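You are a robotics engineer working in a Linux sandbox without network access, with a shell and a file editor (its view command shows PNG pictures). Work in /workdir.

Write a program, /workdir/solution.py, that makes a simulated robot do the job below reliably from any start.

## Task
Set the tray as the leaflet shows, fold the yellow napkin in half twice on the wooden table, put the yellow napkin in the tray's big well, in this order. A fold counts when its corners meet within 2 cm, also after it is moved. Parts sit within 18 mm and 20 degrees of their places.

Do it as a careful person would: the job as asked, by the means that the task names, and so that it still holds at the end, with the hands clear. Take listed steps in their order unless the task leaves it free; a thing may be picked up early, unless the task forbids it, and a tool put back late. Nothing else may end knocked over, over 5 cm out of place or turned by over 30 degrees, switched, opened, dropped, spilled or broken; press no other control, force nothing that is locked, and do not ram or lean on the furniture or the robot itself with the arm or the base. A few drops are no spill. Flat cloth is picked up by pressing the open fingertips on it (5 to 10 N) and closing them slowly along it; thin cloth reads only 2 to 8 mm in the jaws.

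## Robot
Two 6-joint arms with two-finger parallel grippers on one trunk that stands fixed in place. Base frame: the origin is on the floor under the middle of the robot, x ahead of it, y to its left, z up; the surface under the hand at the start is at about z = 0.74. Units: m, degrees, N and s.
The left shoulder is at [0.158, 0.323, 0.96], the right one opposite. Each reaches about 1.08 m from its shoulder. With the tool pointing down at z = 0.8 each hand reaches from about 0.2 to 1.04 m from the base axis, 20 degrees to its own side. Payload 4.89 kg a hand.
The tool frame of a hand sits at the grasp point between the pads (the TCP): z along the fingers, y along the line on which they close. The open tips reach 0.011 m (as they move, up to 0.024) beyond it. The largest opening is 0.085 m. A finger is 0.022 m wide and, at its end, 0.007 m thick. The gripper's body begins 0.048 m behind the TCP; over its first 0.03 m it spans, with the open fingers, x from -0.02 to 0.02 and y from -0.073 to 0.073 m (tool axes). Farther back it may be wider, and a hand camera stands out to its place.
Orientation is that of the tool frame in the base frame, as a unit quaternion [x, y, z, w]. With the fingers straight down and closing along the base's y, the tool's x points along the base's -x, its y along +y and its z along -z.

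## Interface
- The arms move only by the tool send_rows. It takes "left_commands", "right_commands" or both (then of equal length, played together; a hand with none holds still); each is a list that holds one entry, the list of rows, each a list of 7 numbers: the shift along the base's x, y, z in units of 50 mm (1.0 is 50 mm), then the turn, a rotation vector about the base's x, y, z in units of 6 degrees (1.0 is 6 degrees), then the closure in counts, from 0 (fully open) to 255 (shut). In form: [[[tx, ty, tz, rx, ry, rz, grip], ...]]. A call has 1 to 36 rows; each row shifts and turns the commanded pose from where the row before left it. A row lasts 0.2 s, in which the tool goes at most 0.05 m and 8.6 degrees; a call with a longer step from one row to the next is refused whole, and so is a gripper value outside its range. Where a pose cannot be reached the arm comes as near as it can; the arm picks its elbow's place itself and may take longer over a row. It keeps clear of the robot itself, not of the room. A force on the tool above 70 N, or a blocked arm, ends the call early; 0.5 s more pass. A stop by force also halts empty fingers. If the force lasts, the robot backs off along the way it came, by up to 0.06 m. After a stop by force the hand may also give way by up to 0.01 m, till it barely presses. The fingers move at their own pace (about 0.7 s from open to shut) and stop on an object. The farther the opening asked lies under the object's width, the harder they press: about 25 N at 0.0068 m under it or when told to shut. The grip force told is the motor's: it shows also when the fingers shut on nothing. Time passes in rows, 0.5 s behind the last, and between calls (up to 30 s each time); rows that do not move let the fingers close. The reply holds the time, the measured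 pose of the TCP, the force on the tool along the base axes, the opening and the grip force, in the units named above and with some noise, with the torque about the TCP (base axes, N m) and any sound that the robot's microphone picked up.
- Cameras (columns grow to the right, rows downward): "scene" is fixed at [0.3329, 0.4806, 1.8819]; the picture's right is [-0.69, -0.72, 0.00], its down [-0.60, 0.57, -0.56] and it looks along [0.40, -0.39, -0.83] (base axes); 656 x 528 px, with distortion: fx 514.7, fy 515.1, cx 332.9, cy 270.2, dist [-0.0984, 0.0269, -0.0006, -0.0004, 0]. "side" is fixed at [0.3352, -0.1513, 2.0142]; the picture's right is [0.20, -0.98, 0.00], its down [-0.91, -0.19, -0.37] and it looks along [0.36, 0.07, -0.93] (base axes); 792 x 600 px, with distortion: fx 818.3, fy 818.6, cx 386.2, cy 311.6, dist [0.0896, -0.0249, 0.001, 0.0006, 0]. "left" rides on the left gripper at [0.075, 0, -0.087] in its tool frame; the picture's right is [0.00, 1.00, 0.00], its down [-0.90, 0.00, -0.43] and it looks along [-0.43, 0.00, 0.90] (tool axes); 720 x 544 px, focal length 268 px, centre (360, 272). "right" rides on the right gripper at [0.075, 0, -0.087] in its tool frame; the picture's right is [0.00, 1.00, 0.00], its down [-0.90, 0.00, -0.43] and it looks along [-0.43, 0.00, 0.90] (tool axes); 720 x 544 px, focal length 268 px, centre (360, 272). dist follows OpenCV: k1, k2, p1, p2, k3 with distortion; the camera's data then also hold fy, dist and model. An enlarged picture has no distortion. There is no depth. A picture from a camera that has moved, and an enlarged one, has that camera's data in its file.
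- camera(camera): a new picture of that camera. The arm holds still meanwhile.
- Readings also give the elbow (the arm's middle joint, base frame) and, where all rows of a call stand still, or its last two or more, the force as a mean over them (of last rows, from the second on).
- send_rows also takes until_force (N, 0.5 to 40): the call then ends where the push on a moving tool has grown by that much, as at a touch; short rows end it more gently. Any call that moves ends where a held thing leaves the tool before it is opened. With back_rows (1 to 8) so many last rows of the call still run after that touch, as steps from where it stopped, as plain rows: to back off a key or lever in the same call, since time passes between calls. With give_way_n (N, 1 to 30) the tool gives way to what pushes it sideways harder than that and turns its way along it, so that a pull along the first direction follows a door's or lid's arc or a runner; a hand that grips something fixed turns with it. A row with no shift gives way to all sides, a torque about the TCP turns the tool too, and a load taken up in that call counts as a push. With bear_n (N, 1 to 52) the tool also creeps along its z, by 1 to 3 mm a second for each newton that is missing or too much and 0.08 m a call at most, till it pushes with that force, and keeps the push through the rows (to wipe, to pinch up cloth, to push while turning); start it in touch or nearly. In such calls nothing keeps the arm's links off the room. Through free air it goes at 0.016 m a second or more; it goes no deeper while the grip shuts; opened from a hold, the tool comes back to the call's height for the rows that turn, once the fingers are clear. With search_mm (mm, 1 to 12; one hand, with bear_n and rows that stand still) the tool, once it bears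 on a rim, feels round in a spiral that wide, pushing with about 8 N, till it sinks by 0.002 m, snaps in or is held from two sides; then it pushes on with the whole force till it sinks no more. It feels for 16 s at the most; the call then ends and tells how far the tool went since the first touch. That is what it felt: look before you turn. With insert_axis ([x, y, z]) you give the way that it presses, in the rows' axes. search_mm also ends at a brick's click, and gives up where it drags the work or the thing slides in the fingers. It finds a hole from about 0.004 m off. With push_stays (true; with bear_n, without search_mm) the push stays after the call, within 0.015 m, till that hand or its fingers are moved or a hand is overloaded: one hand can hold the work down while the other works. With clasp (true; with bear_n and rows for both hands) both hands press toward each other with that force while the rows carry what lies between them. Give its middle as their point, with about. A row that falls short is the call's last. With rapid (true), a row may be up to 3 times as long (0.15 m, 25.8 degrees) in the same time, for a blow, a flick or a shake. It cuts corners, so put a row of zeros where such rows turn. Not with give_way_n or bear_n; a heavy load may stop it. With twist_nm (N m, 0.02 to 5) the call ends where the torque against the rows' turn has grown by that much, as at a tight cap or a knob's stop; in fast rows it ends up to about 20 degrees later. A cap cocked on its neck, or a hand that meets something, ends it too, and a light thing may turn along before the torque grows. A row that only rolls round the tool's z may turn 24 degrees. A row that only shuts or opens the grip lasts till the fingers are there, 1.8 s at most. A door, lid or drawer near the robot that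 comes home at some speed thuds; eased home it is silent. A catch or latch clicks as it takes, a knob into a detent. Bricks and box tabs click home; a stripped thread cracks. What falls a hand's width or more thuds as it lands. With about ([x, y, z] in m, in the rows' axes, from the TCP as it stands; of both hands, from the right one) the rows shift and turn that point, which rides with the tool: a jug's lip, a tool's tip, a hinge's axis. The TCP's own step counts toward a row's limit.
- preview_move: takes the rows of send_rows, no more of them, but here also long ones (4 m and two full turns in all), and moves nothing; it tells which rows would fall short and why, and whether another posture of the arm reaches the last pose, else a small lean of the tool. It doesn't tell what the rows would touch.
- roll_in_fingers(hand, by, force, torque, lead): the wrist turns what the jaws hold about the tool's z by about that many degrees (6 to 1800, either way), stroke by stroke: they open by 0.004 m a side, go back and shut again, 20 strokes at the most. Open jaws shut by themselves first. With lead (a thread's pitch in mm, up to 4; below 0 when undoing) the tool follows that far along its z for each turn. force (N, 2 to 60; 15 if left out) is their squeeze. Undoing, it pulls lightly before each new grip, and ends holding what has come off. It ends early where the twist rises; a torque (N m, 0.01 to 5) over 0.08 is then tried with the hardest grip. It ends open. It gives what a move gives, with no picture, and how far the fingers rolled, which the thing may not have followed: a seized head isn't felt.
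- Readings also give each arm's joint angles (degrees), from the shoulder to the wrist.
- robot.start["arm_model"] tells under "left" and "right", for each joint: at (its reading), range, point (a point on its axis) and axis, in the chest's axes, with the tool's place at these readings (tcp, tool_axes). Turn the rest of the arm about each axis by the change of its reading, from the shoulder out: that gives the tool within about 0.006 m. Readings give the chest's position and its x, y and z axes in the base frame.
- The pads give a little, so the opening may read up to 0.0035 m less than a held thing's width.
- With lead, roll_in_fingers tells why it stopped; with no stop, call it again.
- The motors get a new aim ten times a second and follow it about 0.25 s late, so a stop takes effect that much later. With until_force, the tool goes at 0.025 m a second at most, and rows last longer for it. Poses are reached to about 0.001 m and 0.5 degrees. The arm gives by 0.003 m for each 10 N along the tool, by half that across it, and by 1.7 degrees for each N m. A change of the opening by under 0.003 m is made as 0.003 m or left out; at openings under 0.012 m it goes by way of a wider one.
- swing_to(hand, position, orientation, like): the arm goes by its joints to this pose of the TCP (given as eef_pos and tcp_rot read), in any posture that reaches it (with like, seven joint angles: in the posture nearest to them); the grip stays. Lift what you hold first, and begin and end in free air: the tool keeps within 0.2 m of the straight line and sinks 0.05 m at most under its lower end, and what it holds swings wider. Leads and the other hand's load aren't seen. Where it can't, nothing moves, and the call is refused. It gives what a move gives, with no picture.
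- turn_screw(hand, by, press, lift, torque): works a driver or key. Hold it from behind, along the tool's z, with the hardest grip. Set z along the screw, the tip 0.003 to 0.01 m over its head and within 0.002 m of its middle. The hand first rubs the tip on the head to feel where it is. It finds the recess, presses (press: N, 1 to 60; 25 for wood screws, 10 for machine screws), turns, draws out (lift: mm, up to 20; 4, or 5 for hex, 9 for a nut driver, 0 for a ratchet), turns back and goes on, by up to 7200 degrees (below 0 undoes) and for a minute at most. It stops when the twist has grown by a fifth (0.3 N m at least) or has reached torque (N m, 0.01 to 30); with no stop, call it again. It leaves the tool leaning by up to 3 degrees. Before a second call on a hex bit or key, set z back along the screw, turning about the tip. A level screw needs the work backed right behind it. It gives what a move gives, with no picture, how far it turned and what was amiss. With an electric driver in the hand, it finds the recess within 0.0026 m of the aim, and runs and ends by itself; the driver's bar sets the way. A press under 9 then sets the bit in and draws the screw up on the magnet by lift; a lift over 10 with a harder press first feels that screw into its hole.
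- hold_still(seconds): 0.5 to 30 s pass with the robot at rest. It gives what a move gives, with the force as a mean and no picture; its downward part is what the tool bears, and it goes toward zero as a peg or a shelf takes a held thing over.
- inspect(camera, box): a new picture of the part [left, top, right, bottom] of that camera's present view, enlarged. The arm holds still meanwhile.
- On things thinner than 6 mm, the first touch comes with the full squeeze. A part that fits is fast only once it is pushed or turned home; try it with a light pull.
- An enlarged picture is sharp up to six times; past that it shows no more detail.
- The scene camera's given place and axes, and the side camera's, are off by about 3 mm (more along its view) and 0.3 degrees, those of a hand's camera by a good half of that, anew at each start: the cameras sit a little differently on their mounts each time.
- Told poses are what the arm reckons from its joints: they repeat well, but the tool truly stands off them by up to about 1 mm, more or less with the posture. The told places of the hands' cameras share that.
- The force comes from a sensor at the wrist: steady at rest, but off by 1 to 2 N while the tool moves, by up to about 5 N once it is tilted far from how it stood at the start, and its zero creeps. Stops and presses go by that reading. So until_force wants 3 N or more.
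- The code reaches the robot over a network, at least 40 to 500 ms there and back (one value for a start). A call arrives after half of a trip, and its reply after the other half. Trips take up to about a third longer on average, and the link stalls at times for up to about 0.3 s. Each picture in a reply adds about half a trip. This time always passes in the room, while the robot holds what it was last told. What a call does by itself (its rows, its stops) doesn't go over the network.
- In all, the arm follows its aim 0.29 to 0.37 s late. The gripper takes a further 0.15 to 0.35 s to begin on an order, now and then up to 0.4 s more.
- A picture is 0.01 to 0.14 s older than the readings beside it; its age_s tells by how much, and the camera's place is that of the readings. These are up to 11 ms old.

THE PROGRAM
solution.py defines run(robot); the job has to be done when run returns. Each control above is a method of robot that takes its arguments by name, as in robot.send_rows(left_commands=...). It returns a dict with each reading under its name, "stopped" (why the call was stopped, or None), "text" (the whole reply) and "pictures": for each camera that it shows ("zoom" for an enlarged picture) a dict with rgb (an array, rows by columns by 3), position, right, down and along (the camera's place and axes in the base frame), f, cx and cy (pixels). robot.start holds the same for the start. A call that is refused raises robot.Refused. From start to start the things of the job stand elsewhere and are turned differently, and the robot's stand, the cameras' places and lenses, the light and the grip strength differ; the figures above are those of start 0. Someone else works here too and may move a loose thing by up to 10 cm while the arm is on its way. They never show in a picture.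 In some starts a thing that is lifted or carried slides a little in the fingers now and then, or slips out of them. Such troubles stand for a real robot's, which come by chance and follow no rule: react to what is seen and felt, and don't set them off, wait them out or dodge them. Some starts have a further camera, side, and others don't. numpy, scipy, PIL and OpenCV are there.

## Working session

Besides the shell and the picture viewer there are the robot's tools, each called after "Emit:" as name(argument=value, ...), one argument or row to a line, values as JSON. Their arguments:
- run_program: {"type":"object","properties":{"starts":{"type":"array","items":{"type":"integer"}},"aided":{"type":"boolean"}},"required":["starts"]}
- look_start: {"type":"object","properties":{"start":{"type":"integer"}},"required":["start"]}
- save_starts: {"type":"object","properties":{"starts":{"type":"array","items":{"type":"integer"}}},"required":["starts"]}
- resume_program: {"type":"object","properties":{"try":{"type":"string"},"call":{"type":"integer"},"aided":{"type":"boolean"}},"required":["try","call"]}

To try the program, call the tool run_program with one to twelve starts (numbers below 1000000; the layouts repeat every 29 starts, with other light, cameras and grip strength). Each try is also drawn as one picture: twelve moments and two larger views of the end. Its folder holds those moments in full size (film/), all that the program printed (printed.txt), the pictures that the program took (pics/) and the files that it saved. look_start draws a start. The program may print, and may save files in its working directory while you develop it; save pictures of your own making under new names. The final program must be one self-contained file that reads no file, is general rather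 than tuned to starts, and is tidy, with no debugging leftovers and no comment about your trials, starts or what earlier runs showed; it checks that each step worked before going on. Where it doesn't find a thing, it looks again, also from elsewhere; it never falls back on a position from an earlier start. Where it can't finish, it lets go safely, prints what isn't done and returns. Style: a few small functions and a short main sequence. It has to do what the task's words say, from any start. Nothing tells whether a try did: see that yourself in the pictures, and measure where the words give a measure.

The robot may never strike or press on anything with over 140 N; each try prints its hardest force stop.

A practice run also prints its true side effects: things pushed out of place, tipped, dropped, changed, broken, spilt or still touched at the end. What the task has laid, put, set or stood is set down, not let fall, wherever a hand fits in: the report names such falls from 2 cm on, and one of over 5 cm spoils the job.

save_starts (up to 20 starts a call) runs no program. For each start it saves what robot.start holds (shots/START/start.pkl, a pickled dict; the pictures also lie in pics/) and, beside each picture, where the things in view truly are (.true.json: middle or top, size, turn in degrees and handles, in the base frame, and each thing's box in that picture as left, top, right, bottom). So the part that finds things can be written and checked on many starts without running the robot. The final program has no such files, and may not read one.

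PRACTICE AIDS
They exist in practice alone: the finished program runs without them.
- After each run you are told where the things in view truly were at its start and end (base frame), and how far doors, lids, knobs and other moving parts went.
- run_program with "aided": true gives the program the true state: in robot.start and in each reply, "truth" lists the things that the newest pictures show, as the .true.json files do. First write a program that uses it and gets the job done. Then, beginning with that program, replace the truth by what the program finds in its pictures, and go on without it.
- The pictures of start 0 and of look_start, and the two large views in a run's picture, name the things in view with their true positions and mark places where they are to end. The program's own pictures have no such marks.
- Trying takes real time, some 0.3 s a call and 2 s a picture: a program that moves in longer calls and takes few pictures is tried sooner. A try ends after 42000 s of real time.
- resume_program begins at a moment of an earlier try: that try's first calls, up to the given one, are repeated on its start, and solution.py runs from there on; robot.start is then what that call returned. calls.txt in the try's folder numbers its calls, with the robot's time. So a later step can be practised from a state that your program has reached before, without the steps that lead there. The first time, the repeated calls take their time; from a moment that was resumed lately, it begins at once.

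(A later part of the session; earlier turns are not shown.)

View /tmp/a.png

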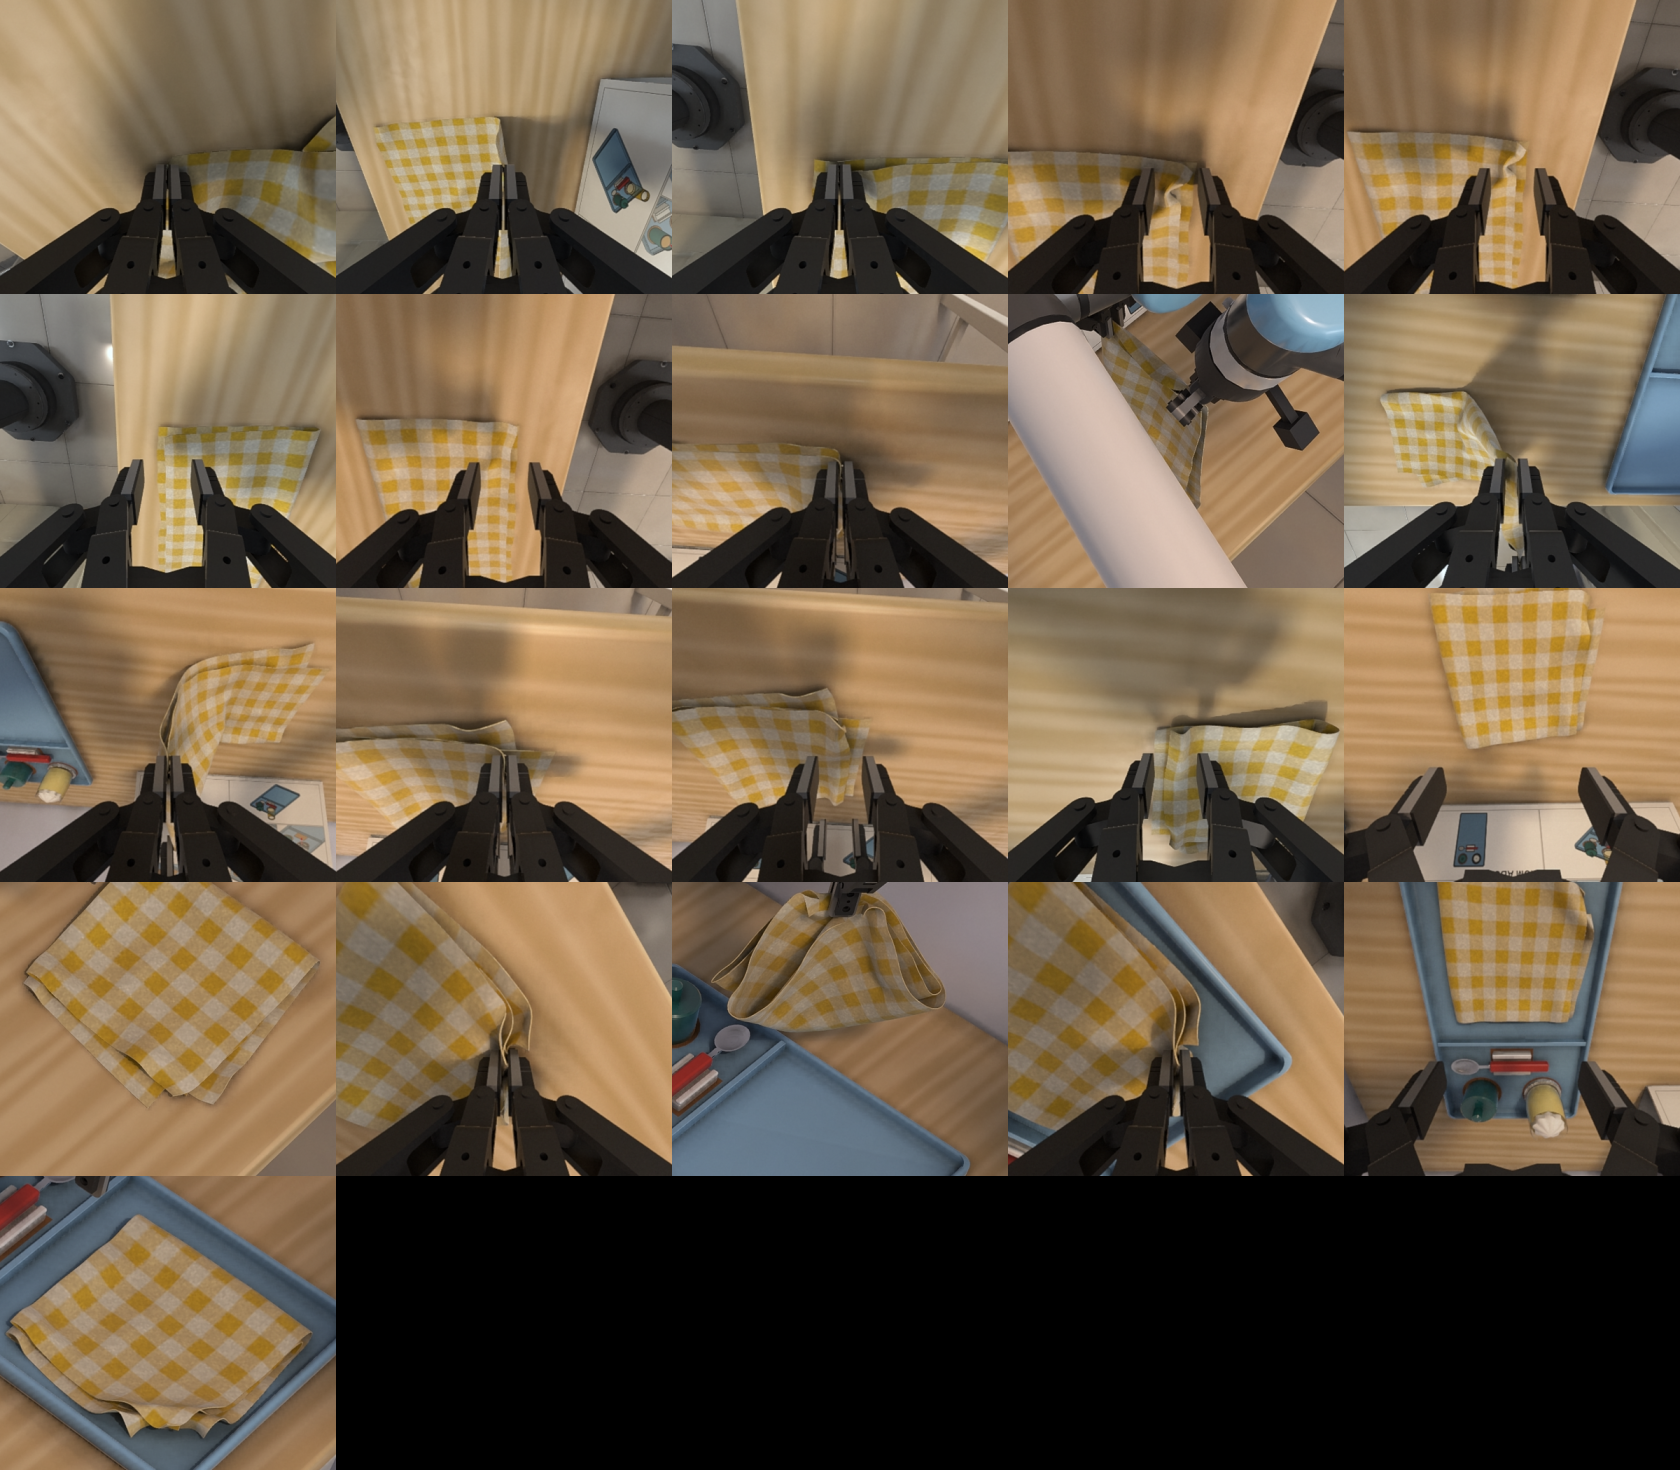

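```bash
cd /workdir; ls; ls dev runs; cat dev/core.py; nproc; free -g
```

```text
dev
geo.py
last.py
mont.py
pics
runs
shots
solution.py
start0
tr.py
dev:
cl.py
core.py
e1.py
e2.py
e3.py
e4.py
e5.py
e6.py
e7.py
e8.py
e9.py
lib0.py

runs:
002_start0
003_start0
004_start0
004_start3
005_start3
006_start0
007_start0
008_start0
009_start0
010_start0
011_start0
import cv2
import numpy as np
from scipy.spatial.transform import Rotation

HANDS = ("left", "right")
UP = np.array([0.0, 0.0, 1.0])
TABLE_Z = 0.74
OPEN = 0.085


class Trouble(Exception):
    """A step that cannot be finished."""


def unit(angle):
    return np.array([np.cos(np.radians(angle)), np.sin(np.radians(angle))])


def bearing(vector):
    return float(np.degrees(np.arctan2(vector[1], vector[0])))


def wrap(angle, period=360.0):
    return (angle + period / 2) % period - period / 2


def norm(vector):
    return np.linalg.norm(vector, axis=-1)


# A pose is [x, y, z, yaw, lean x, lean y]: the hand looks toward yaw and closes across it,
# and its fingers point away from straight down by the lean vector (degrees).

def rotation(pose):
    lean = Rotation.from_rotvec([pose[5], -pose[4], 0.0], degrees=True)
    return lean * Rotation.from_euler("z", pose[3], degrees=True) * Rotation.from_quat([0, 1, 0, 0])


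def shifted(pose, dz=0.0, dxy=(0.0, 0.0)):
    return pose + np.array([*dxy, dz, 0.0, 0.0, 0.0])


def tip_length(width):
    """How far the fingertips reach beyond the TCP at this opening."""
    return np.sqrt(0.057 ** 2 - (width / 2 - 0.0055) ** 2) - 0.0325


def tip_pose(xy, z, yaw, lean, width):
    """The pose that has the fingertips round xy with their lowest corner at height z."""
    pose = np.array([*xy, z, yaw, *lean], float)
    x, y, along = rotation(pose).as_matrix().T
    pose[:2] -= (tip_length(width) - 0.005) * along[:2]
    pose[2] += -tip_length(width) * along[2] + 0.011 * abs(x[2]) + (width / 2 + 0.007) * abs(y[2])
    return pose


class Arms:
    """Moves the two arms and keeps their newest readings."""

    def __init__(self, robot):
        self.robot, self.reply = robot, robot.start
        self.model = robot.start.get("arm_model")
        self.base = {"left": np.array([0.06, 0.42]), "right": np.array([0.06, -0.42])}
        self.opening = {h: self.width(h) for h in HANDS}

    def width(self, hand):
        return self.reply[hand + "_gripper_width"]

    def force(self, hand):
        return np.array(self.reply[hand + "_ft_force"])

    def outward(self, hand, xy):
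        return bearing(np.asarray(xy)[:2] - self.base[hand])

    def pose(self, hand):
        place, turn = self.reply[hand + "_eef_pos"], Rotation.from_quat(self.reply[hand + "_tcp_rot"])
        along = turn.apply(UP)
        lean = along[:2] / max(norm(along[:2]), 1e-9) * np.degrees(np.arccos(np.clip(-along[2], -1, 1)))
        spin = Rotation.from_rotvec([-lean[1], lean[0], 0.0], degrees=True) * turn
        return np.array([*place, bearing(spin.apply([-1, 0, 0])), *lean])

    def _wrist(self, hand, pose):
        """The arm's bearing and its stretch from the shoulder to the first wrist joint."""
        along = rotation(pose).apply(UP)
        wrist = pose[:3] - 0.242 * along - [*self.base[hand], 0.96]
        side = np.degrees(np.arcsin(min(1.0, 0.134 / norm(wrist[:2]))))
        pan = bearing(wrist) + (side if hand == "left" else -side)
        out = np.array([-along[2], along[:2] @ unit(pan)])
        return pan, norm([wrist[:2] @ unit(pan), wrist[2]] - 0.1 * out / norm(out))

    def reaches(self, hand, pose):
        pan, stretch = self._wrist(hand, pose)
        return 0.25 < stretch < 0.808 and abs(wrap(pose[3] - pan)) < 160

    def _unwound(self, hand, pose):
        pan = self._wrist(hand, pose)[0]
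        return np.array([*pose[:3], pan + wrap(pose[3] - pan), *pose[4:]])

    def send(self, rows, **options):
        """Plays the rows; returns why they were stopped, or None."""
        for first in range(0, len(next(iter(rows.values()))), 36):
            commands = {h + "_commands": [np.array(r[first:first + 36], float).tolist()] for h, r in rows.items()}
            self.reply = self.robot.send_rows(**commands, **options)
            if self.reply["stopped"]:
                if 'as much as was asked' not in self.reply["stopped"]: print('STOP', self.reply["time_s"], self.reply["stopped"])
                break
        return self.reply["stopped"]

    def _closure(self, width):
        return float(np.clip(255 * (1 - width / OPEN), 0, 255))

    def move(self, ways, speed=0.22, opening=None, **options):
        """Takes each hand through its list of poses, the hands in step."""
        if opening is not None:
            self.opening.update({h: opening for h in ways})
        ways = {h: np.array([self._unwound(h, p) for p in [self.pose(h), *way]]) for h, way in ways.items()}
        legs = np.abs([np.diff(way, axis=0) for way in ways.values()])
        need = np.maximum(norm(legs[..., :3]) / (0.2 * speed), (legs[..., 3] + norm(legs[..., 4:])) / 8.2).max(0)
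        marks = np.concatenate([[0], np.cumsum(np.maximum(np.ceil(need), 1))])
        rows = {}
        for hand, way in ways.items():
            poses = np.array([np.interp(np.arange(marks[-1] + 1), marks, column) for column in way.T]).T
            rows[hand] = [[*(b[:3] - a[:3]) / 0.05, *(rotation(b) * rotation(a).inv()).as_rotvec(degrees=True) / 6,
                           self._closure(self.opening[hand])] for a, b in zip(poses, poses[1:])]
        return self.send(rows, **options)

    def jaws(self, hands, width, steps=1, **options):
        """Brings the fingers to this opening, in so many steps."""
        rows = {h: [[0] * 6 + [self._closure(w)] for w in np.linspace(self.width(h), width, steps + 1)[1:]] for h in hands}
        self.opening.update({h: width for h in hands})
        return self.send(rows, **options)

    def picture(self, camera):
        self.shot = self.robot.camera(camera=camera)
        return self.shot["pictures"][camera]
2
               total        used        free      shared  buff/cache   available
Mem:               3           0           3           0           0           3
Swap:              0           0           0
```

```bash
cd /workdir; cat dev/cl.py; cat dev/e9.py; cat last.py geo.py tr.py mont.py
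```

```text
def nap(a, cam='side', tag=''):
    a.picture(cam)
    for t in a.shot['truth']:
        if 'napkin' in t['name']:
            print(tag, t['own_corners'], t['lies_open'], t['top_z']); return np.array(t['own_corners'])
def zoom(a, cam, c, size, P={}):
    if cam not in P: P[cam] = a.picture(cam)
    p = P[cam]
    d = np.array(c) - p['position']; z = d @ p['along']
    u, v, r = p['f'] * (d @ p['right']) / z + p['cx'], p['f'] * (d @ p['down']) / z + p['cy'], p['f'] * size / 2 / z
    H, W = p['rgb'].shape[:2]
    return a.robot.inspect(camera=cam, box=[int(max(0, u - r * 1.3)), int(max(0, v - r)), int(min(W, u + r * 1.3)), int(min(H, v + r))])
def show(a, h, tag=''):
    print(tag, h, a.pose(h).round(4).tolist(), a.force(h), a.width(h))
def pinch(a, h, xy, yaw, w=.04, lean=(0,0), F=7, steps=8):
    p = tip_pose(xy, TABLE_Z, yaw, lean, w)
    a.move({h: [shifted(p, .07), shifted(p, .012)]}, opening=w)
    a.move({h: [shifted(p, -.004)]}, speed=.02, until_force=4)
    a.jaws([h], 0., steps, bear_n=F); show(a, h, 'shut')
def view(a, h, xy, tag, z=.93):
    a.move({h: [np.array([xy[0]+.05, xy[1], z, 0,0,0])]}, opening=OPEN); return nap(a, h, tag)
def pinch2(a, spots, w=.03, F=7, steps=5):
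    ps = {h: tip_pose(xy, TABLE_Z, yaw, lean, w) for h, (xy, yaw, lean) in spots.items()}
    a.move({h: [shifted(p, .07), shifted(p, .008)] for h, p in ps.items()}, opening=w)
    for h, p in ps.items():
        a.move({h: [shifted(p, -.004)]}, speed=.02, until_force=4)
        a.jaws([h], 0., steps, bear_n=F); show(a, h, 'shut')
def spread(a, h, w, d, F=3, n=4):
    a.opening[h] = w
    a.send({h: [[*(np.array(d)/n/.05), 0,0,0,0, a._closure(w*(i+1)/n)] for i in range(n)]+[[0]*6+[a._closure(w)]]*2}, bear_n=F)
def sweep_pose(edge, inward, yaw, pitch, w, out, roll):
    """edge: point on the cloth's edge; inward: bearing into the cloth"""
    n = unit(inward)
    p = tip_pose(edge + (w/2-out)*n, TABLE_Z, yaw, pitch*unit(yaw) + roll*n, w)
    return p
def sweep(a, h, p, inward, w, F=7, n=6):
    a.move({h: [shifted(p, -.004)]}, speed=.02, until_force=4)
    d = unit(inward)*w/2; a.opening[h] = 0.
    a.send({h: [[0]*6+[a._closure(w)]]+[[*(d/n/.05), 0,0,0,0, a._closure(w*(1-(i+1)/n))] for i in range(n)]}, bear_n=F); show(a, h, 'shut')
def press_open(a, hs, w, d, n=4):
    for h in hs:
        a.move({h: [shifted(a.pose(h), -.014)]}, speed=.02, until_force=4); show(a,h,'land')
    for h in hs: a.opening[h] = w
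    a.send({h: [[*(np.array(d)/n/.05), -.002/n/.05,0,0,0, a._closure(w*(i+1)/n)] for i in range(n)] for h in hs})
    for h in hs: show(a,h,'open')
def let_go(a, hs, w, d, n=3):
    for h in hs: a.opening[h] = w
    a.send({h: [[*(np.array(d)/n/.05), 0,0,0,0, a._closure(w*(i+1)/n)] for i in range(n)] for h in hs})
import time
def both(a, pts, speed=.12, half=.1415, yc=0.03, **k_):
    a.move({h: [np.array([x, yc + k*half, TABLE_Z + .0245 + z, -k*90, 0, 0]) for x, z in pts] for h, k in (('left',1),('right',-1))}, speed=speed, **k_)
def run(robot):
    t0=time.time()
    a = Arms(robot)
    A, B = np.array([.737,-.022]), np.array([.75,-.274])
    D=.025; W=D+.008
    P={'left':sweep_pose(A+.014*unit(-121),-30,-120,0,W,.008,3),'right':sweep_pose(B+.014*unit(146),57,146,0,W,.008,3)}
    a.move({h:[shifted(P[h],.13),shifted(P[h],.008)] for h in HANDS},opening=W)
    sweep(a,'left',P['left'],-30,W); sweep(a,'right',P['right'],57,W); nap(a,'left','pinched')
    both(a, [(.70,.31),(.55,.31),(.56,.2)], yc=-.02, half=.14, speed=.2)
    both(a, [(.76,.21),(.79,.2),(.82,.135)]); C=nap(a,'left','half')
    def P1(h,s,z):
        c=C[0,:2] if h=='left' else C[1,:2]; y=bearing(C[0,:2]-C[1,:2]); m=C[:2,:2].mean(0); k=1 if h=='left' else -1
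        return np.array([*(m+k*.1425*unit(y)+(s+D-.005)*unit(y-90)),TABLE_Z+.0245+z,y+180 if h=='left' else y,0,0])
    a.move({h:[P1(h,*q) for q in ((.1,.09),(.03,.04),(0,.012),(0,.006))] for h in HANDS},speed=.12); nap(a,'left','down')
    let_go(a,HANDS,.03,-.012*unit(bearing(C[0,:2]-C[1,:2])-90)); nap(a,'right','open')
    a.move({h:[P1(h,-.012,.04)] for h in HANDS}); nap(a,'right','up')
    a.move({h:[P1(h,-.01,.03),P1(h,-.01,.001)] for h in HANDS},opening=0.,speed=.04); show(a,'left'); show(a,'right')
    a.move({h:[P1(h,-.01,.06)] for h in HANDS},opening=W); a.picture('left')
    C=nap(a,'right','fold1')
    print(time.time()-t0, a.reply['time_s'])
    src=C[[0,3],:2].mean(0); dst=C[[1,2],:2].mean(0); d=bearing(dst-src); n=unit(d+90)
    edge = src + max((C[[0,3],:2]-src)@unit(d))*unit(d); off=abs((C[0,:2]-C[3,:2])@unit(d))
    near = edge + (max((C[[0,3],:2]-src)@n)+.014)*n; far = edge+.14*n
    W=D+.008+off
    P = {'right': sweep_pose(near, d, d+90, 22, W, .008+off, 3), 'left': sweep_pose(far, d, d-90, 0, W, .008+off, 3)}
    a.move({'right':[np.array([.58,-.1,.88,0,22,0])],'left':[shifted(P['left'],.08)]},opening=W)
    a.move({h:[shifted(P[h],.06),shifted(P[h],.008)] for h in HANDS})
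    for h in HANDS: sweep(a,h,P[h],d,W)
    nap(a,'right','pinched')
    Q={h:a.pose(h) for h in HANDS}
    go=lambda pts,speed=.12,dn=0: a.move({h:[shifted(Q[h],z,s*unit(d)+dn*n) for s,z in pts] for h in HANDS},speed=speed)
    go([(.02,.05),(.06,.28),(.03,.31)],.18); nap(a,'scene','hang'); zoom(a,'scene',[.72,0.1,.9],.4)
    go([(.05,.28),(.19,.21),(.24,.19),(.27,.135)]); C=nap(a,'left','half'); a.picture('right')
    m=C[[1,2],:2].mean(0); s0=(m-edge)@unit(d)-.005; dn=(m-src)@n
    go([(s0+.1,.09),(s0+.03,.04),(s0,.012),(s0,.007)],dn=dn); nap(a,'right','down')
    let_go(a,HANDS,.03,-.012*unit(d))
    go([(s0-.012,.04)],dn=dn); nap(a,'right','up'); a.picture('left')
    a.move({h:[shifted(Q[h],z,(s0-.01)*unit(d)+dn*n) for z in (.03,.002)] for h in HANDS},opening=0.,speed=.04); show(a,'left'); show(a,'right')
    go([(s0-.01,.08)],dn=dn)
    a.move({'left':[np.array([.55,.45,.95,-120,0,0])]})
    C=view(a,'right',m+.075*n+.08*unit(d),'fold2',.88);zoom(a,'scene',[.72,0.02,.75],.25)
    print(time.time()-t0, a.reply['time_s'])
    c=C[:,:2].mean(0); u=d+45; W=.066
    P=sweep_pose(c,u,u+90,0,W,.02,3)
    a.move({'right':[shifted(P,.06),shifted(P,.01)]},opening=W); sweep(a,'right',P,u,W); nap(a,'right','pinched')
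    well=np.array([.753,-.42]); R=lambda s,z: np.array([*(well+s*unit(-45)),TABLE_Z+.005+.0245+z,45,0,0])
    a.move({'right':[shifted(a.pose('right'),.22,.05*unit(u)),R(.1,.22)]},speed=.16); nap(a,'scene','carried'); zoom(a,'scene',[.8,-0.47,.85],.3)
    a.move({'right':[R(.11,.185),R(.06,.14),R(-.04,.05),R(-.07,.015),R(-.07,.008)]},speed=.1); nap(a,'right','laid')
    let_go(a,['right'],.04,-.018*unit(-45))
    a.move({'right':[R(-.088,.06)]})
    view(a,'right',well,'end',.9);zoom(a,'scene',[.753,-0.42,.75],.25)
    print(time.time()-t0, a.reply['time_s'])
import sys,glob,cv2,os
from mont import mont
d=sys.argv[1] if len(sys.argv)>1 and sys.argv[1].startswith('runs') else sorted(glob.glob('runs/*'))[-1]
args=[a for a in sys.argv[1:] if not a.startswith('runs')]
fs=[f for f in sorted(glob.glob(d+'/pics/*.png')) if not os.path.basename(f).startswith('000')]
print(d,[os.path.basename(f)[:-4] for f in fs])
sel=eval(args[0]) if args else fs
ims=[cv2.imread(f)[...,::-1].copy() for f in sel]
for im,f in zip(ims,sel): cv2.putText(im,os.path.basename(f)[:-4],(5,25),0,.8,(255,0,0),2)
if len(args)>3:
    x0,y0,x1,y1=eval(args[3]); ims=[i[y0:y1,x0:x1] for i in ims]
cols=int(args[1]) if len(args)>1 else 3
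mont(ims,cols,'/tmp/a.png',float(args[2]) if len(args)>2 else .7)
import numpy as np, cv2, json, pickle
def load(f):
    p={k:(np.array(v) if isinstance(v,list) else v) for k,v in json.load(open(f.replace('.png','.json'))).items()}
    p['rgb']=cv2.imread(f)[...,::-1].copy(); return p
def project(p,P):
    d=np.asarray(P,float)-p['position']; z=d@p['along']
    x=d@p['right']/z; y=d@p['down']/z
    if 'dist' in p:
        k1,k2,p1,p2,k3=p['dist']; r=x*x+y*y; g=1+k1*r+k2*r*r+k3*r**3
        x,y=x*g+2*p1*x*y+p2*(r+2*x*x), y*g+p1*(r+2*y*y)+2*p2*x*y
    return np.stack([p['f']*x+p['cx'],p.get('fy',p['f'])*y+p['cy']],-1)
def ortho(p,c,yaw,w,h,res,z):
    # up = table's forward (yaw), right = to the right
    f=np.array([np.cos(yaw),np.sin(yaw),0]); r=np.array([np.sin(yaw),-np.cos(yaw),0])
    u=(np.arange(int(w/res))-int(w/res)/2)*res; v=(np.arange(int(h/res))-int(h/res)/2)*res
    P=np.array([c[0],c[1],z])+u[None,:,None]*r-v[:,None,None]*f
    uv=project(p,P).astype(np.float32)
    return cv2.remap(p['rgb'],uv[...,0],uv[...,1],cv2.INTER_CUBIC)
import json,glob,pickle
def truth(s):
    T={}
    for f in sorted(glob.glob(f'shots/{s}/pics/*.true.json')):
        for t in json.load(open(f))['things']:
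            T.setdefault(t['name'],t)
    return T
if __name__=='__main__':
  for s in range(20):
    T=truth(s); S=pickle.load(open(f'shots/{s}/start.pkl','rb'))
    print('==',s,list(S['pictures']),S['left_eef_pos'],S['right_eef_pos'],S['chest position'],S['pictures']['scene']['position'],S['pictures'].get('side',{}).get('position'))
    print('  table',T['wooden table'], 'tray',T['serving tray']['centre'],T['serving tray']['yaw'],T['serving tray']['size'])
    print('  ',[(n.split()[-1],t['centre'][:2],t['yaw']) for n,t in T.items() if 'tilt' in t and 'tray' not in n])
    n=T['yellow napkin']; print('  ',n['centre'],n['own_corners'],n['lies_open'],n['top_z'])
import pickle,cv2,numpy as np,sys
def mont(ims,cols,name,scale=1):
    h=max(i.shape[0] for i in ims);w=max(i.shape[1] for i in ims)
    rows=(len(ims)+cols-1)//cols
    M=np.zeros((rows*h,cols*w,3),np.uint8)
    for k,i in enumerate(ims):
        M[k//cols*h:k//cols*h+i.shape[0],k%cols*w:k%cols*w+i.shape[1]]=i
    if scale!=1: M=cv2.resize(M,None,fx=scale,fy=scale,interpolation=cv2.INTER_AREA)
    cv2.imwrite(name,M[...,::-1])
if __name__=='__main__':
    for a in (0,1):
        ims=[]
        for s in range(1+a*9,10+a*9):
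            S=pickle.load(open(f'shots/{s}/start.pkl','rb'))
            im=S['pictures']['scene']['rgb'].copy()
            cv2.putText(im,str(s)+' '+str('side' in S['pictures']),(5,25),0,1,(255,0,0),2)
            ims.append(im)
        mont(ims,3,f'/tmp/m{a}.png')
```

```bash
cd /workdir; cat dev/e2.py; cat dev/e7.py
```

```text
import pickle
NAMES = dict(saucer='small saucer', glass='small pudding glass', pot='crumb pot', rest='spoon rest', lid='crumb pot lid', spoon='red sundae spoon')
# radius, height, grip width, pre-opening, tip height
PARTS = dict(saucer=(.03, .009, .06, .08, .0015), glass=(.028, .068, .056, .08, .016), pot=(.027, .035, .054, .078, .008),
             rest=(.033, .013, .056, .076, .003), lid=(.027, .026, .016, .04, .014), spoon=(.07, .012, .014, .034, .005))
def hand_spheres(w):
    e = tip_length(w)
    s = [(0, 0, -.085, .04), (0, 0, -.13, .045), (0, 0, -.18, .05), (0, 0, -.24, .06), (.08, 0, -.095, .03)]
    for k in (1, -1):
        s += [(0, k * (w / 2 + .002), e - .008, .011), (0, k * (w / 2 + .008), e - .035, .015), (0, k * (w / 4 + .032), -.04, .018), (0, k * .053, -.065, .02)]
    return np.array(s)
class Job:
    def __init__(s, robot):
        s.a = Arms(robot); s.T = {}; s.log = []
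        s.take(robot.start)
        t = s.T['serving tray']; s.o = np.array(t['centre'][:2]); s.yaw = t['yaw'] + 90
    def take(s, r):
        for t in r['truth']: s.T[t['name']] = t
    def snap(s, cam, tag):
        p = s.a.picture(cam); s.take(s.a.shot)
        s.log.append(dict(tag=tag, cam=cam, pic=p, truth=s.a.shot['truth'], width=s.a.width(cam) if cam in HANDS else 0))
    def at(s, f, l): return s.o + f * unit(s.yaw) + l * unit(s.yaw + 90)
    def where(s, n):
        t = s.T[NAMES[n]]; c = np.array(t['centre'][:2])
        if n == 'spoon': c = c - .012 * unit(t['yaw'])
        return c, t['yaw'], t['foot_top_z'][0]
    def clearance(s, pose, w, skip):
        S = hand_spheres(w); P = pose[:3] + rotation(pose).apply(S[:, :3]); best = .03
        for n in PARTS:
            if n in skip: continue
            c, y, z = s.where(n); r, h = PARTS[n][:2]
            for cc, rr in ([(c + k * unit(y), .014) for k in (-.05, -.025, 0, .025, .05, .07)] if n == 'spoon' else [(c, r)]):
                d = np.hypot(np.maximum(norm(P[:, :2] - cc) - rr, 0), np.maximum(P[:, 2] - z - h, 0)) - S[:, 3]
                best = min(best, d.min())
        return best
    def options(s, n, hand, c, y, z, pitches, skip):
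        r, h, w, pre, tz = PARTS[n]; out = s.a.outward(hand, c); res = []
        yaws = [y, y + 180] if n == 'spoon' else [y + 90, y - 90] if n == 'rest' else out + np.arange(-90, 91, 15)
        for yaw in yaws:
            for pitch in pitches:
                for roll in (0, 10, -10, 18, -18):
                    p = tip_pose(c, z + tz, yaw, pitch * unit(yaw) + roll * unit(yaw + 90), w)
                    if s.a.reaches(hand, p) and s.a.reaches(hand, shifted(p, .02)):
                        res.append((abs(pitch) + 4 * abs(roll) + .05 * abs(wrap(yaw - out)) + 2000 * max(0, .012 - s.clearance(p, pre, skip)), pitch, roll, wrap(yaw - y), p))
        return sorted(res, key=lambda r: r[0])
    def hover(s, hand, p, dz=.1):
        q = shifted(p, dz)
        while not s.a.reaches(hand, q): q = shifted(q, 0, -.005 * unit(s.a.outward(hand, q)))
        return q
    def travel(s, hand, q, opening=None, speed=.22):
        p = s.a.pose(hand); z = max(q[2], min(p[2], .88), .86)
        def lane(p):
            p = shifted(p, z - p[2]); f = (p[:2] - s.o) @ unit(s.yaw)
            return shifted(p, 0, -max(0, f - .04) * unit(s.yaw))
        way = [s.hover(hand, p, max(0, z - p[2])), lane(p), lane(q), q] if norm(p[:2] - q[:2]) > .15 else [s.hover(hand, p, max(0, z - p[2])), q]
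        return s.a.move({hand: way}, speed=speed, opening=opening)
    def park(s, hand):
        q = np.array([.45, .5, .98, 0, 0, 0]) if hand == 'left' else np.array([*s.at(-.17, -.02), .98, s.yaw, 0, 0])
        if norm(s.a.pose(hand)[:3] - q[:3]) > .02: s.travel(hand, q)
    def carry(s, n, hand, g, put, fine):
        r, h, w, pre, tz = PARTS[n]; a = s.a
        if fine is not None or hand == 'left': s.park('left' if hand == 'right' else 'right')
        c0 = s.where(n)[0]
        s.travel(hand, s.hover(hand, g), pre); s.snap(hand, 'pre_' + n)
        if norm(s.where(n)[0] - c0) > .003:
            print('moved', n); return False
        a.move({hand: [s.hover(hand, g, .05), g]}, speed=.12)
        a.jaws([hand], 0.); print(n, hand, 'grip', a.width(hand), a.force(hand), g.round(3)); s.snap(hand, 'grip_' + n)
        st = a.move({hand: [s.hover(hand, g, .03), s.hover(hand, g, .11)]}, speed=.12) or s.travel(hand, s.hover(hand, put, .11 if n != 'lid' else .07), speed=.18)
        s.snap(hand, 'held_' + n); print('held', a.width(hand), s.T[NAMES[n]])
        if st: return False
        a.move({hand: [s.hover(hand, put, .05), shifted(put, .006)]}, speed=.12)
        st = a.move({hand: [shifted(put, -.006)]}, speed=.015, until_force=3.5)
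        print('down', bool(st), (a.pose(hand) - put).round(4), a.force(hand))
        a.jaws([hand], min(pre, w + .016))
        a.move({hand: [s.hover(hand, put, .04), s.hover(hand, put, .1)]}, speed=.15); s.snap(hand, 'put_' + n); print('put', s.T[NAMES[n]])
        return True
    def set(s, n, c1, y1, z1):
        r, h, w, pre, tz = PARTS[n]
        for attempt in range(5):
            c, y, z = s.where(n); best = None
            for cost, pitch, roll, rel, g in s.options(n, 'right', c, y, z, (0,) if n == 'spoon' else (0, 10, 20), [n])[:12]:
                if roll or cost > 35: continue
                yaw = y1 + rel if n == 'spoon' else s.yaw
                put = tip_pose(c1, z1 + tz, yaw, pitch * unit(yaw), w)
                if s.a.reaches('right', shifted(put, .02)): best = g, put; break
            if best:
                if s.carry(n, 'right', *best, True): return
                continue
            cost, hand, pitch, roll, rel, g = min(((o[0], hand, *o[1:]) for hand in HANDS for o in s.options(n, hand, c, y, z, (0, 10, 20, 26, 32), [n])[:1]), key=lambda r: r[0])
            nap = np.array(s.T['yellow napkin']['centre'][:2]); spots = []
            for f in np.arange(-.16, .1, .02):
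                for l in np.arange(.3, .9, .02):
                    q = s.at(f, l)
                    free = min([norm(q - s.where(m)[0]) - PARTS[m][0] for m in PARTS if m != n] + [norm(q - nap) - .13]) - r
                    if free > .02 and norm(q - s.a.base[hand]) < .9: spots.append((max(norm(q - s.a.base['right']) - .9, 0) - min(free, .05), tuple(q)))
            q = np.array(min(spots)[1]); yaw = s.a.outward('right', q)
            if n == 'spoon' and abs(rel) > 90: yaw = yaw
            s.carry(n, hand, g, tip_pose(q, TABLE_Z + tz, yaw, pitch * unit(yaw), w), None)
def run(robot):
    j = Job(robot); a = j.a
    try:
        j.park('left')
        for hand, f, l, pitch in (('right', -.08, 0, 0), ('right', -.14, .33, 10), ('left', -.14, .66, 10)):
            if hand == 'left':
                if j.yaw < -20: hand = 'right'
                else: j.park('right')
            a.move({hand: [j.hover(hand, np.array([*j.at(f, l), 1.03, j.yaw, *(pitch * unit(j.yaw))]), 0)]}); j.snap(hand, 'survey')
        print({k: v for k, v in j.T.items() if 'leaf' in k})
        F = .745
        j.set('saucer', j.at(.13, .05), 0, F)
        j.set('glass', j.where('saucer')[0], 0, F + .004)
        j.set('pot', j.at(.13, -.05), 0, F)
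        j.set('rest', j.at(.067, 0), j.yaw + 90, F)
        j.set('lid', j.where('pot')[0], 0, F + .031)
        j.set('spoon', j.at(.067, -.006), j.yaw - 90, F + .007)
        j.park('right'); j.snap('right', 'end')
    finally:
        pickle.dump(j.log, open('log.pkl', 'wb'))
import time
def both(a, pts, speed=.12, half=.1415, yc=0.03):
    a.move({h: [np.array([x, yc + k*half, TABLE_Z + .0245 + z, -k*90, 0, 0]) for x, z in pts] for h, k in (('left',1),('right',-1))}, speed=speed)
def run(robot):
    t0=time.time()
    a = Arms(robot)
    A, B = np.array([.737,-.022]), np.array([.75,-.274])
    a.move({'left': [np.array([.70,0.05,.9,-120,0,0])],'right': [np.array([.72,-.28,.9,146,0,0])]})
    pinch2(a, {'left': (A + .014*unit(-121)+.019*unit(-30), -120, (0,0)), 'right': (B + .014*unit(146)+.019*unit(57), 146, (0,0))})
    both(a, [(.70,.30),(.55,.30),(.56,.19)], yc=-.05, half=.14, speed=.2)
    both(a, [(.76,.2),(.79,.19),(.82,.125)]); C=nap(a,'left','half'); a.picture('right'); a.picture('side')
    x0 = C[:2,0].mean()+.034; yc=C[:2,1].mean()
    both(a, [(x0+.10,.085),(x0+.03,.04),(x0,.012),(x0,.008)],yc=yc); nap(a,'left','down')
    press_open(a,HANDS,.036,(-.018,0))
    both(a, [(x0-.017,.1)],yc=yc)
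    C=nap(a,'right','fold1'); zoom(a,'side',[.72,0.03,.75],.3)
    print(time.time()-t0, a.reply['time_s'])
    src=C[[0,3],:2].mean(0); dst=C[[1,2],:2].mean(0); d=bearing(dst-src); n=unit(d+90)
    edge = src + min((C[[0,3],:2]-src)@unit(d))*unit(d)
    near = edge + (max((C[[0,3],:2]-src)@n)+.014)*n; far = edge+.14*n
    W=.042
    P = {'right': sweep_pose(near, d, d+90, 22, W, .008, 3), 'left': sweep_pose(far, d, d-90, 0, W, .008, 3)}
    a.move({'right':[np.array([.58,-.1,.9,0,22,0])],'left':[shifted(P['left'],.1)]},opening=W)
    a.move({h:[shifted(P[h],.06),shifted(P[h],.008)] for h in HANDS}); show(a,'left'); show(a,'right'); a.picture('right'); a.picture('left')
    for h in HANDS: sweep(a,h,P[h],d,W)
    nap(a,'right','pinched'); a.picture('left')
    Q={h:a.pose(h) for h in HANDS}; L=norm(dst-src)-.068
    a.move({h:[shifted(Q[h],.04,.03*unit(d))] for h in HANDS},speed=.1); nap(a,'right','lifted'); a.picture('left'); show(a,'left'); show(a,'right')
    a.move({h:[shifted(Q[h],z,s*unit(d)) for s,z in ((L/2,.095),(L-.04,.045),(L,.018),(L,.01))] for h in HANDS},speed=.12); nap(a,'right','down'); a.picture('left')
    press_open(a,HANDS,.036,.018*unit(d))
    a.move({h:[shifted(a.pose(h),.08)] for h in HANDS})
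    a.move({'left':[np.array([.5,.45,.98,0,0,0])]})
    view(a,'right',dst+.075*n-.08*unit(d),'fold2',.88);zoom(a,'scene',[.72,-0.05,.75],.25)
    print(time.time()-t0, a.reply['time_s'])
```

```bash
cd /workdir; cat runs/011_start0/printed.txt; python3 last.py runs/011_start0 'fs[4:16]' 4 .55; ls runs/011_start0 runs/011_start0/film; tail -50 runs/011_start0/calls.txt | cut -c1-150
```

```text
shut left [0.7514, -0.0455, 0.7653, -119.8419, 2.767, -1.576] [-1.5  1.4  7.5] 0.0012
shut right [0.7519, -0.2462, 0.7645, 145.9209, 2.0444, 2.3693] [-0.4 -1.7  6.2] 0.0015
pinched [[0.835, -0.115, 0.741], [0.862, -0.163, 0.751], [0.76, -0.252, 0.74], [0.758, -0.036, 0.745]] 0.31 0.8
half [[0.641, 0.161, 0.741], [0.665, -0.145, 0.741], [0.801, -0.107, 0.882], [0.82, 0.183, 0.879]] 0.56 0.882
down [[0.643, 0.16, 0.741], [0.659, -0.145, 0.74], [0.665, -0.134, 0.741], [0.66, 0.163, 0.75]] 0.5 0.753
open [[0.643, 0.161, 0.741], [0.658, -0.145, 0.741], [0.66, -0.137, 0.742], [0.65, 0.153, 0.752]] 0.5 0.753
up [[0.643, 0.161, 0.741], [0.658, -0.145, 0.741], [0.66, -0.137, 0.742], [0.65, 0.153, 0.752]] 0.5 0.753
 left [0.652, 0.1508, 0.7664, -85.7038, -0.2338, -0.2521] [0.2 0.1 1.4] 0.0
 right [0.6742, -0.1336, 0.7661, 94.6201, 0.2592, -0.395] [0.2 0.  0.3] 0.0
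fold1 [[0.642, 0.161, 0.741], [0.659, -0.146, 0.741], [0.661, -0.145, 0.742], [0.648, 0.154, 0.75]] 0.5 0.752
194.88425278663635 298.0
shut left [0.7872, 0.1366, 0.7654, -176.7891, 0.6597, -3.0778] [0.3 2.8 7.7] 0.0081
shut right [0.6584, 0.132, 0.7666, 2.8029, 22.1856, -1.6487] [0.2 1.1 8. ] 0.0024
pinched [[0.652, 0.131, 0.746], [0.659, -0.147, 0.741], [0.661, -0.145, 0.742], [0.67, 0.132, 0.753]] 0.46 0.755
hang [[0.653, 0.099, 1.052], [0.68, 0.113, 0.744], [0.655, 0.086, 0.761], [0.672, 0.1, 1.058]] 0.06 1.064
half [[0.664, -0.129, 0.9], [0.678, 0.067, 0.742], [0.649, 0.029, 0.743], [0.683, -0.128, 0.906]] 0.31 0.926
down [[0.67, 0.031, 0.754], [0.679, 0.066, 0.741], [0.65, 0.03, 0.744], [0.688, 0.032, 0.76]] 0.27 0.771
up [[0.671, 0.039, 0.752], [0.679, 0.066, 0.741], [0.65, 0.03, 0.743], [0.681, 0.046, 0.755]] 0.27 0.77
 left [0.8045, 0.0461, 0.7682, -177.0183, 0.4243, -3.0853] [0.2 0.5 1. ] 0.0
 right [0.676, 0.0408, 0.7681, 3.2698, 22.1867, -1.4429] [ 0.5 -0.8  1.8] 0.0
fold2 [[0.668, 0.04, 0.744], [0.681, 0.066, 0.741], [0.651, 0.031, 0.743], [0.674, 0.048, 0.746]] 0.27 0.769
410.2160439491272 339.8
shut right [0.7026, 0.017, 0.7657, 47.9017, 2.1165, -1.9428] [-2.3  1.9  9.4] 0.0045
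pinched [[0.699, 0.013, 0.75], [0.712, 0.041, 0.741], [0.685, 0.017, 0.742], [0.705, 0.021, 0.753]] 0.24 0.769
carried [[0.819, -0.496, 0.968], [0.839, -0.471, 0.957], [0.803, -0.494, 0.963], [0.826, -0.488, 0.972]] 0.11 0.983
laid [[0.699, -0.374, 0.761], [0.718, -0.349, 0.75], [0.68, -0.373, 0.757], [0.706, -0.366, 0.765]] 0.25 0.776
end [[0.679, -0.355, 0.754], [0.701, -0.333, 0.745], [0.665, -0.367, 0.749], [0.686, -0.348, 0.762]] 0.26 0.766
557.6235511302948 364.5
runs/011_start0 ['166_right', '172_left', '176_left', '178_left', '180_right', '183_right', '186_left', '187_right', '195_right', '197_scene', '198_scene', '199_zoom', '201_left', '202_right', '204_right', '207_right', '208_left', '214_right', '215_zoom', '219_right', '221_scene', '222_zoom', '224_right', '228_right', '229_zoom']
runs/011_start0:
calls.txt
film
film.png
pics
printed.txt
solution.py

runs/011_start0/film:
00_264s.png
01_278s.png
02_278s.png
03_294s.png
04_310s.png
05_318s.png
06_318s.png
07_318s.png
08_338s.png
09_354s.png
10_354s.png
11_366s.png
144 289.5 s send_rows
145 289.8 s camera
146 292.0 s send_rows
147 292.3 s camera
148 293.6 s send_rows
149 293.9 s camera
150 296.1 s send_rows
151 298.0 s send_rows
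152 298.4 s camera
153 298.8 s camera
154 303.0 s send_rows
155 305.7 s send_rows
156 307.3 s send_rows
157 309.6 s send_rows
158 311.5 s send_rows
159 313.8 s send_rows
160 314.1 s camera
161 317.4 s send_rows
162 317.6 s camera
163 318.1 s camera
164 318.5 s inspect
165 322.4 s send_rows
166 322.6 s camera
167 323.1 s camera
168 326.4 s send_rows
169 326.7 s camera
170 328.9 s send_rows
171 330.2 s send_rows
172 330.5 s camera
173 330.9 s camera
174 333.1 s send_rows
175 334.8 s send_rows
176 338.1 s send_rows
177 339.8 s send_rows
178 340.2 s camera
179 340.6 s inspect
180 343.5 s send_rows
181 345.3 s send_rows
182 347.6 s send_rows
183 347.9 s camera
184 353.8 s send_rows
185 354.1 s camera
186 354.5 s inspect
187 359.0 s send_rows
188 359.3 s camera
189 361.1 s send_rows
190 362.4 s send_rows
191 364.5 s send_rows
192 364.9 s camera
193 365.3 s inspect
```

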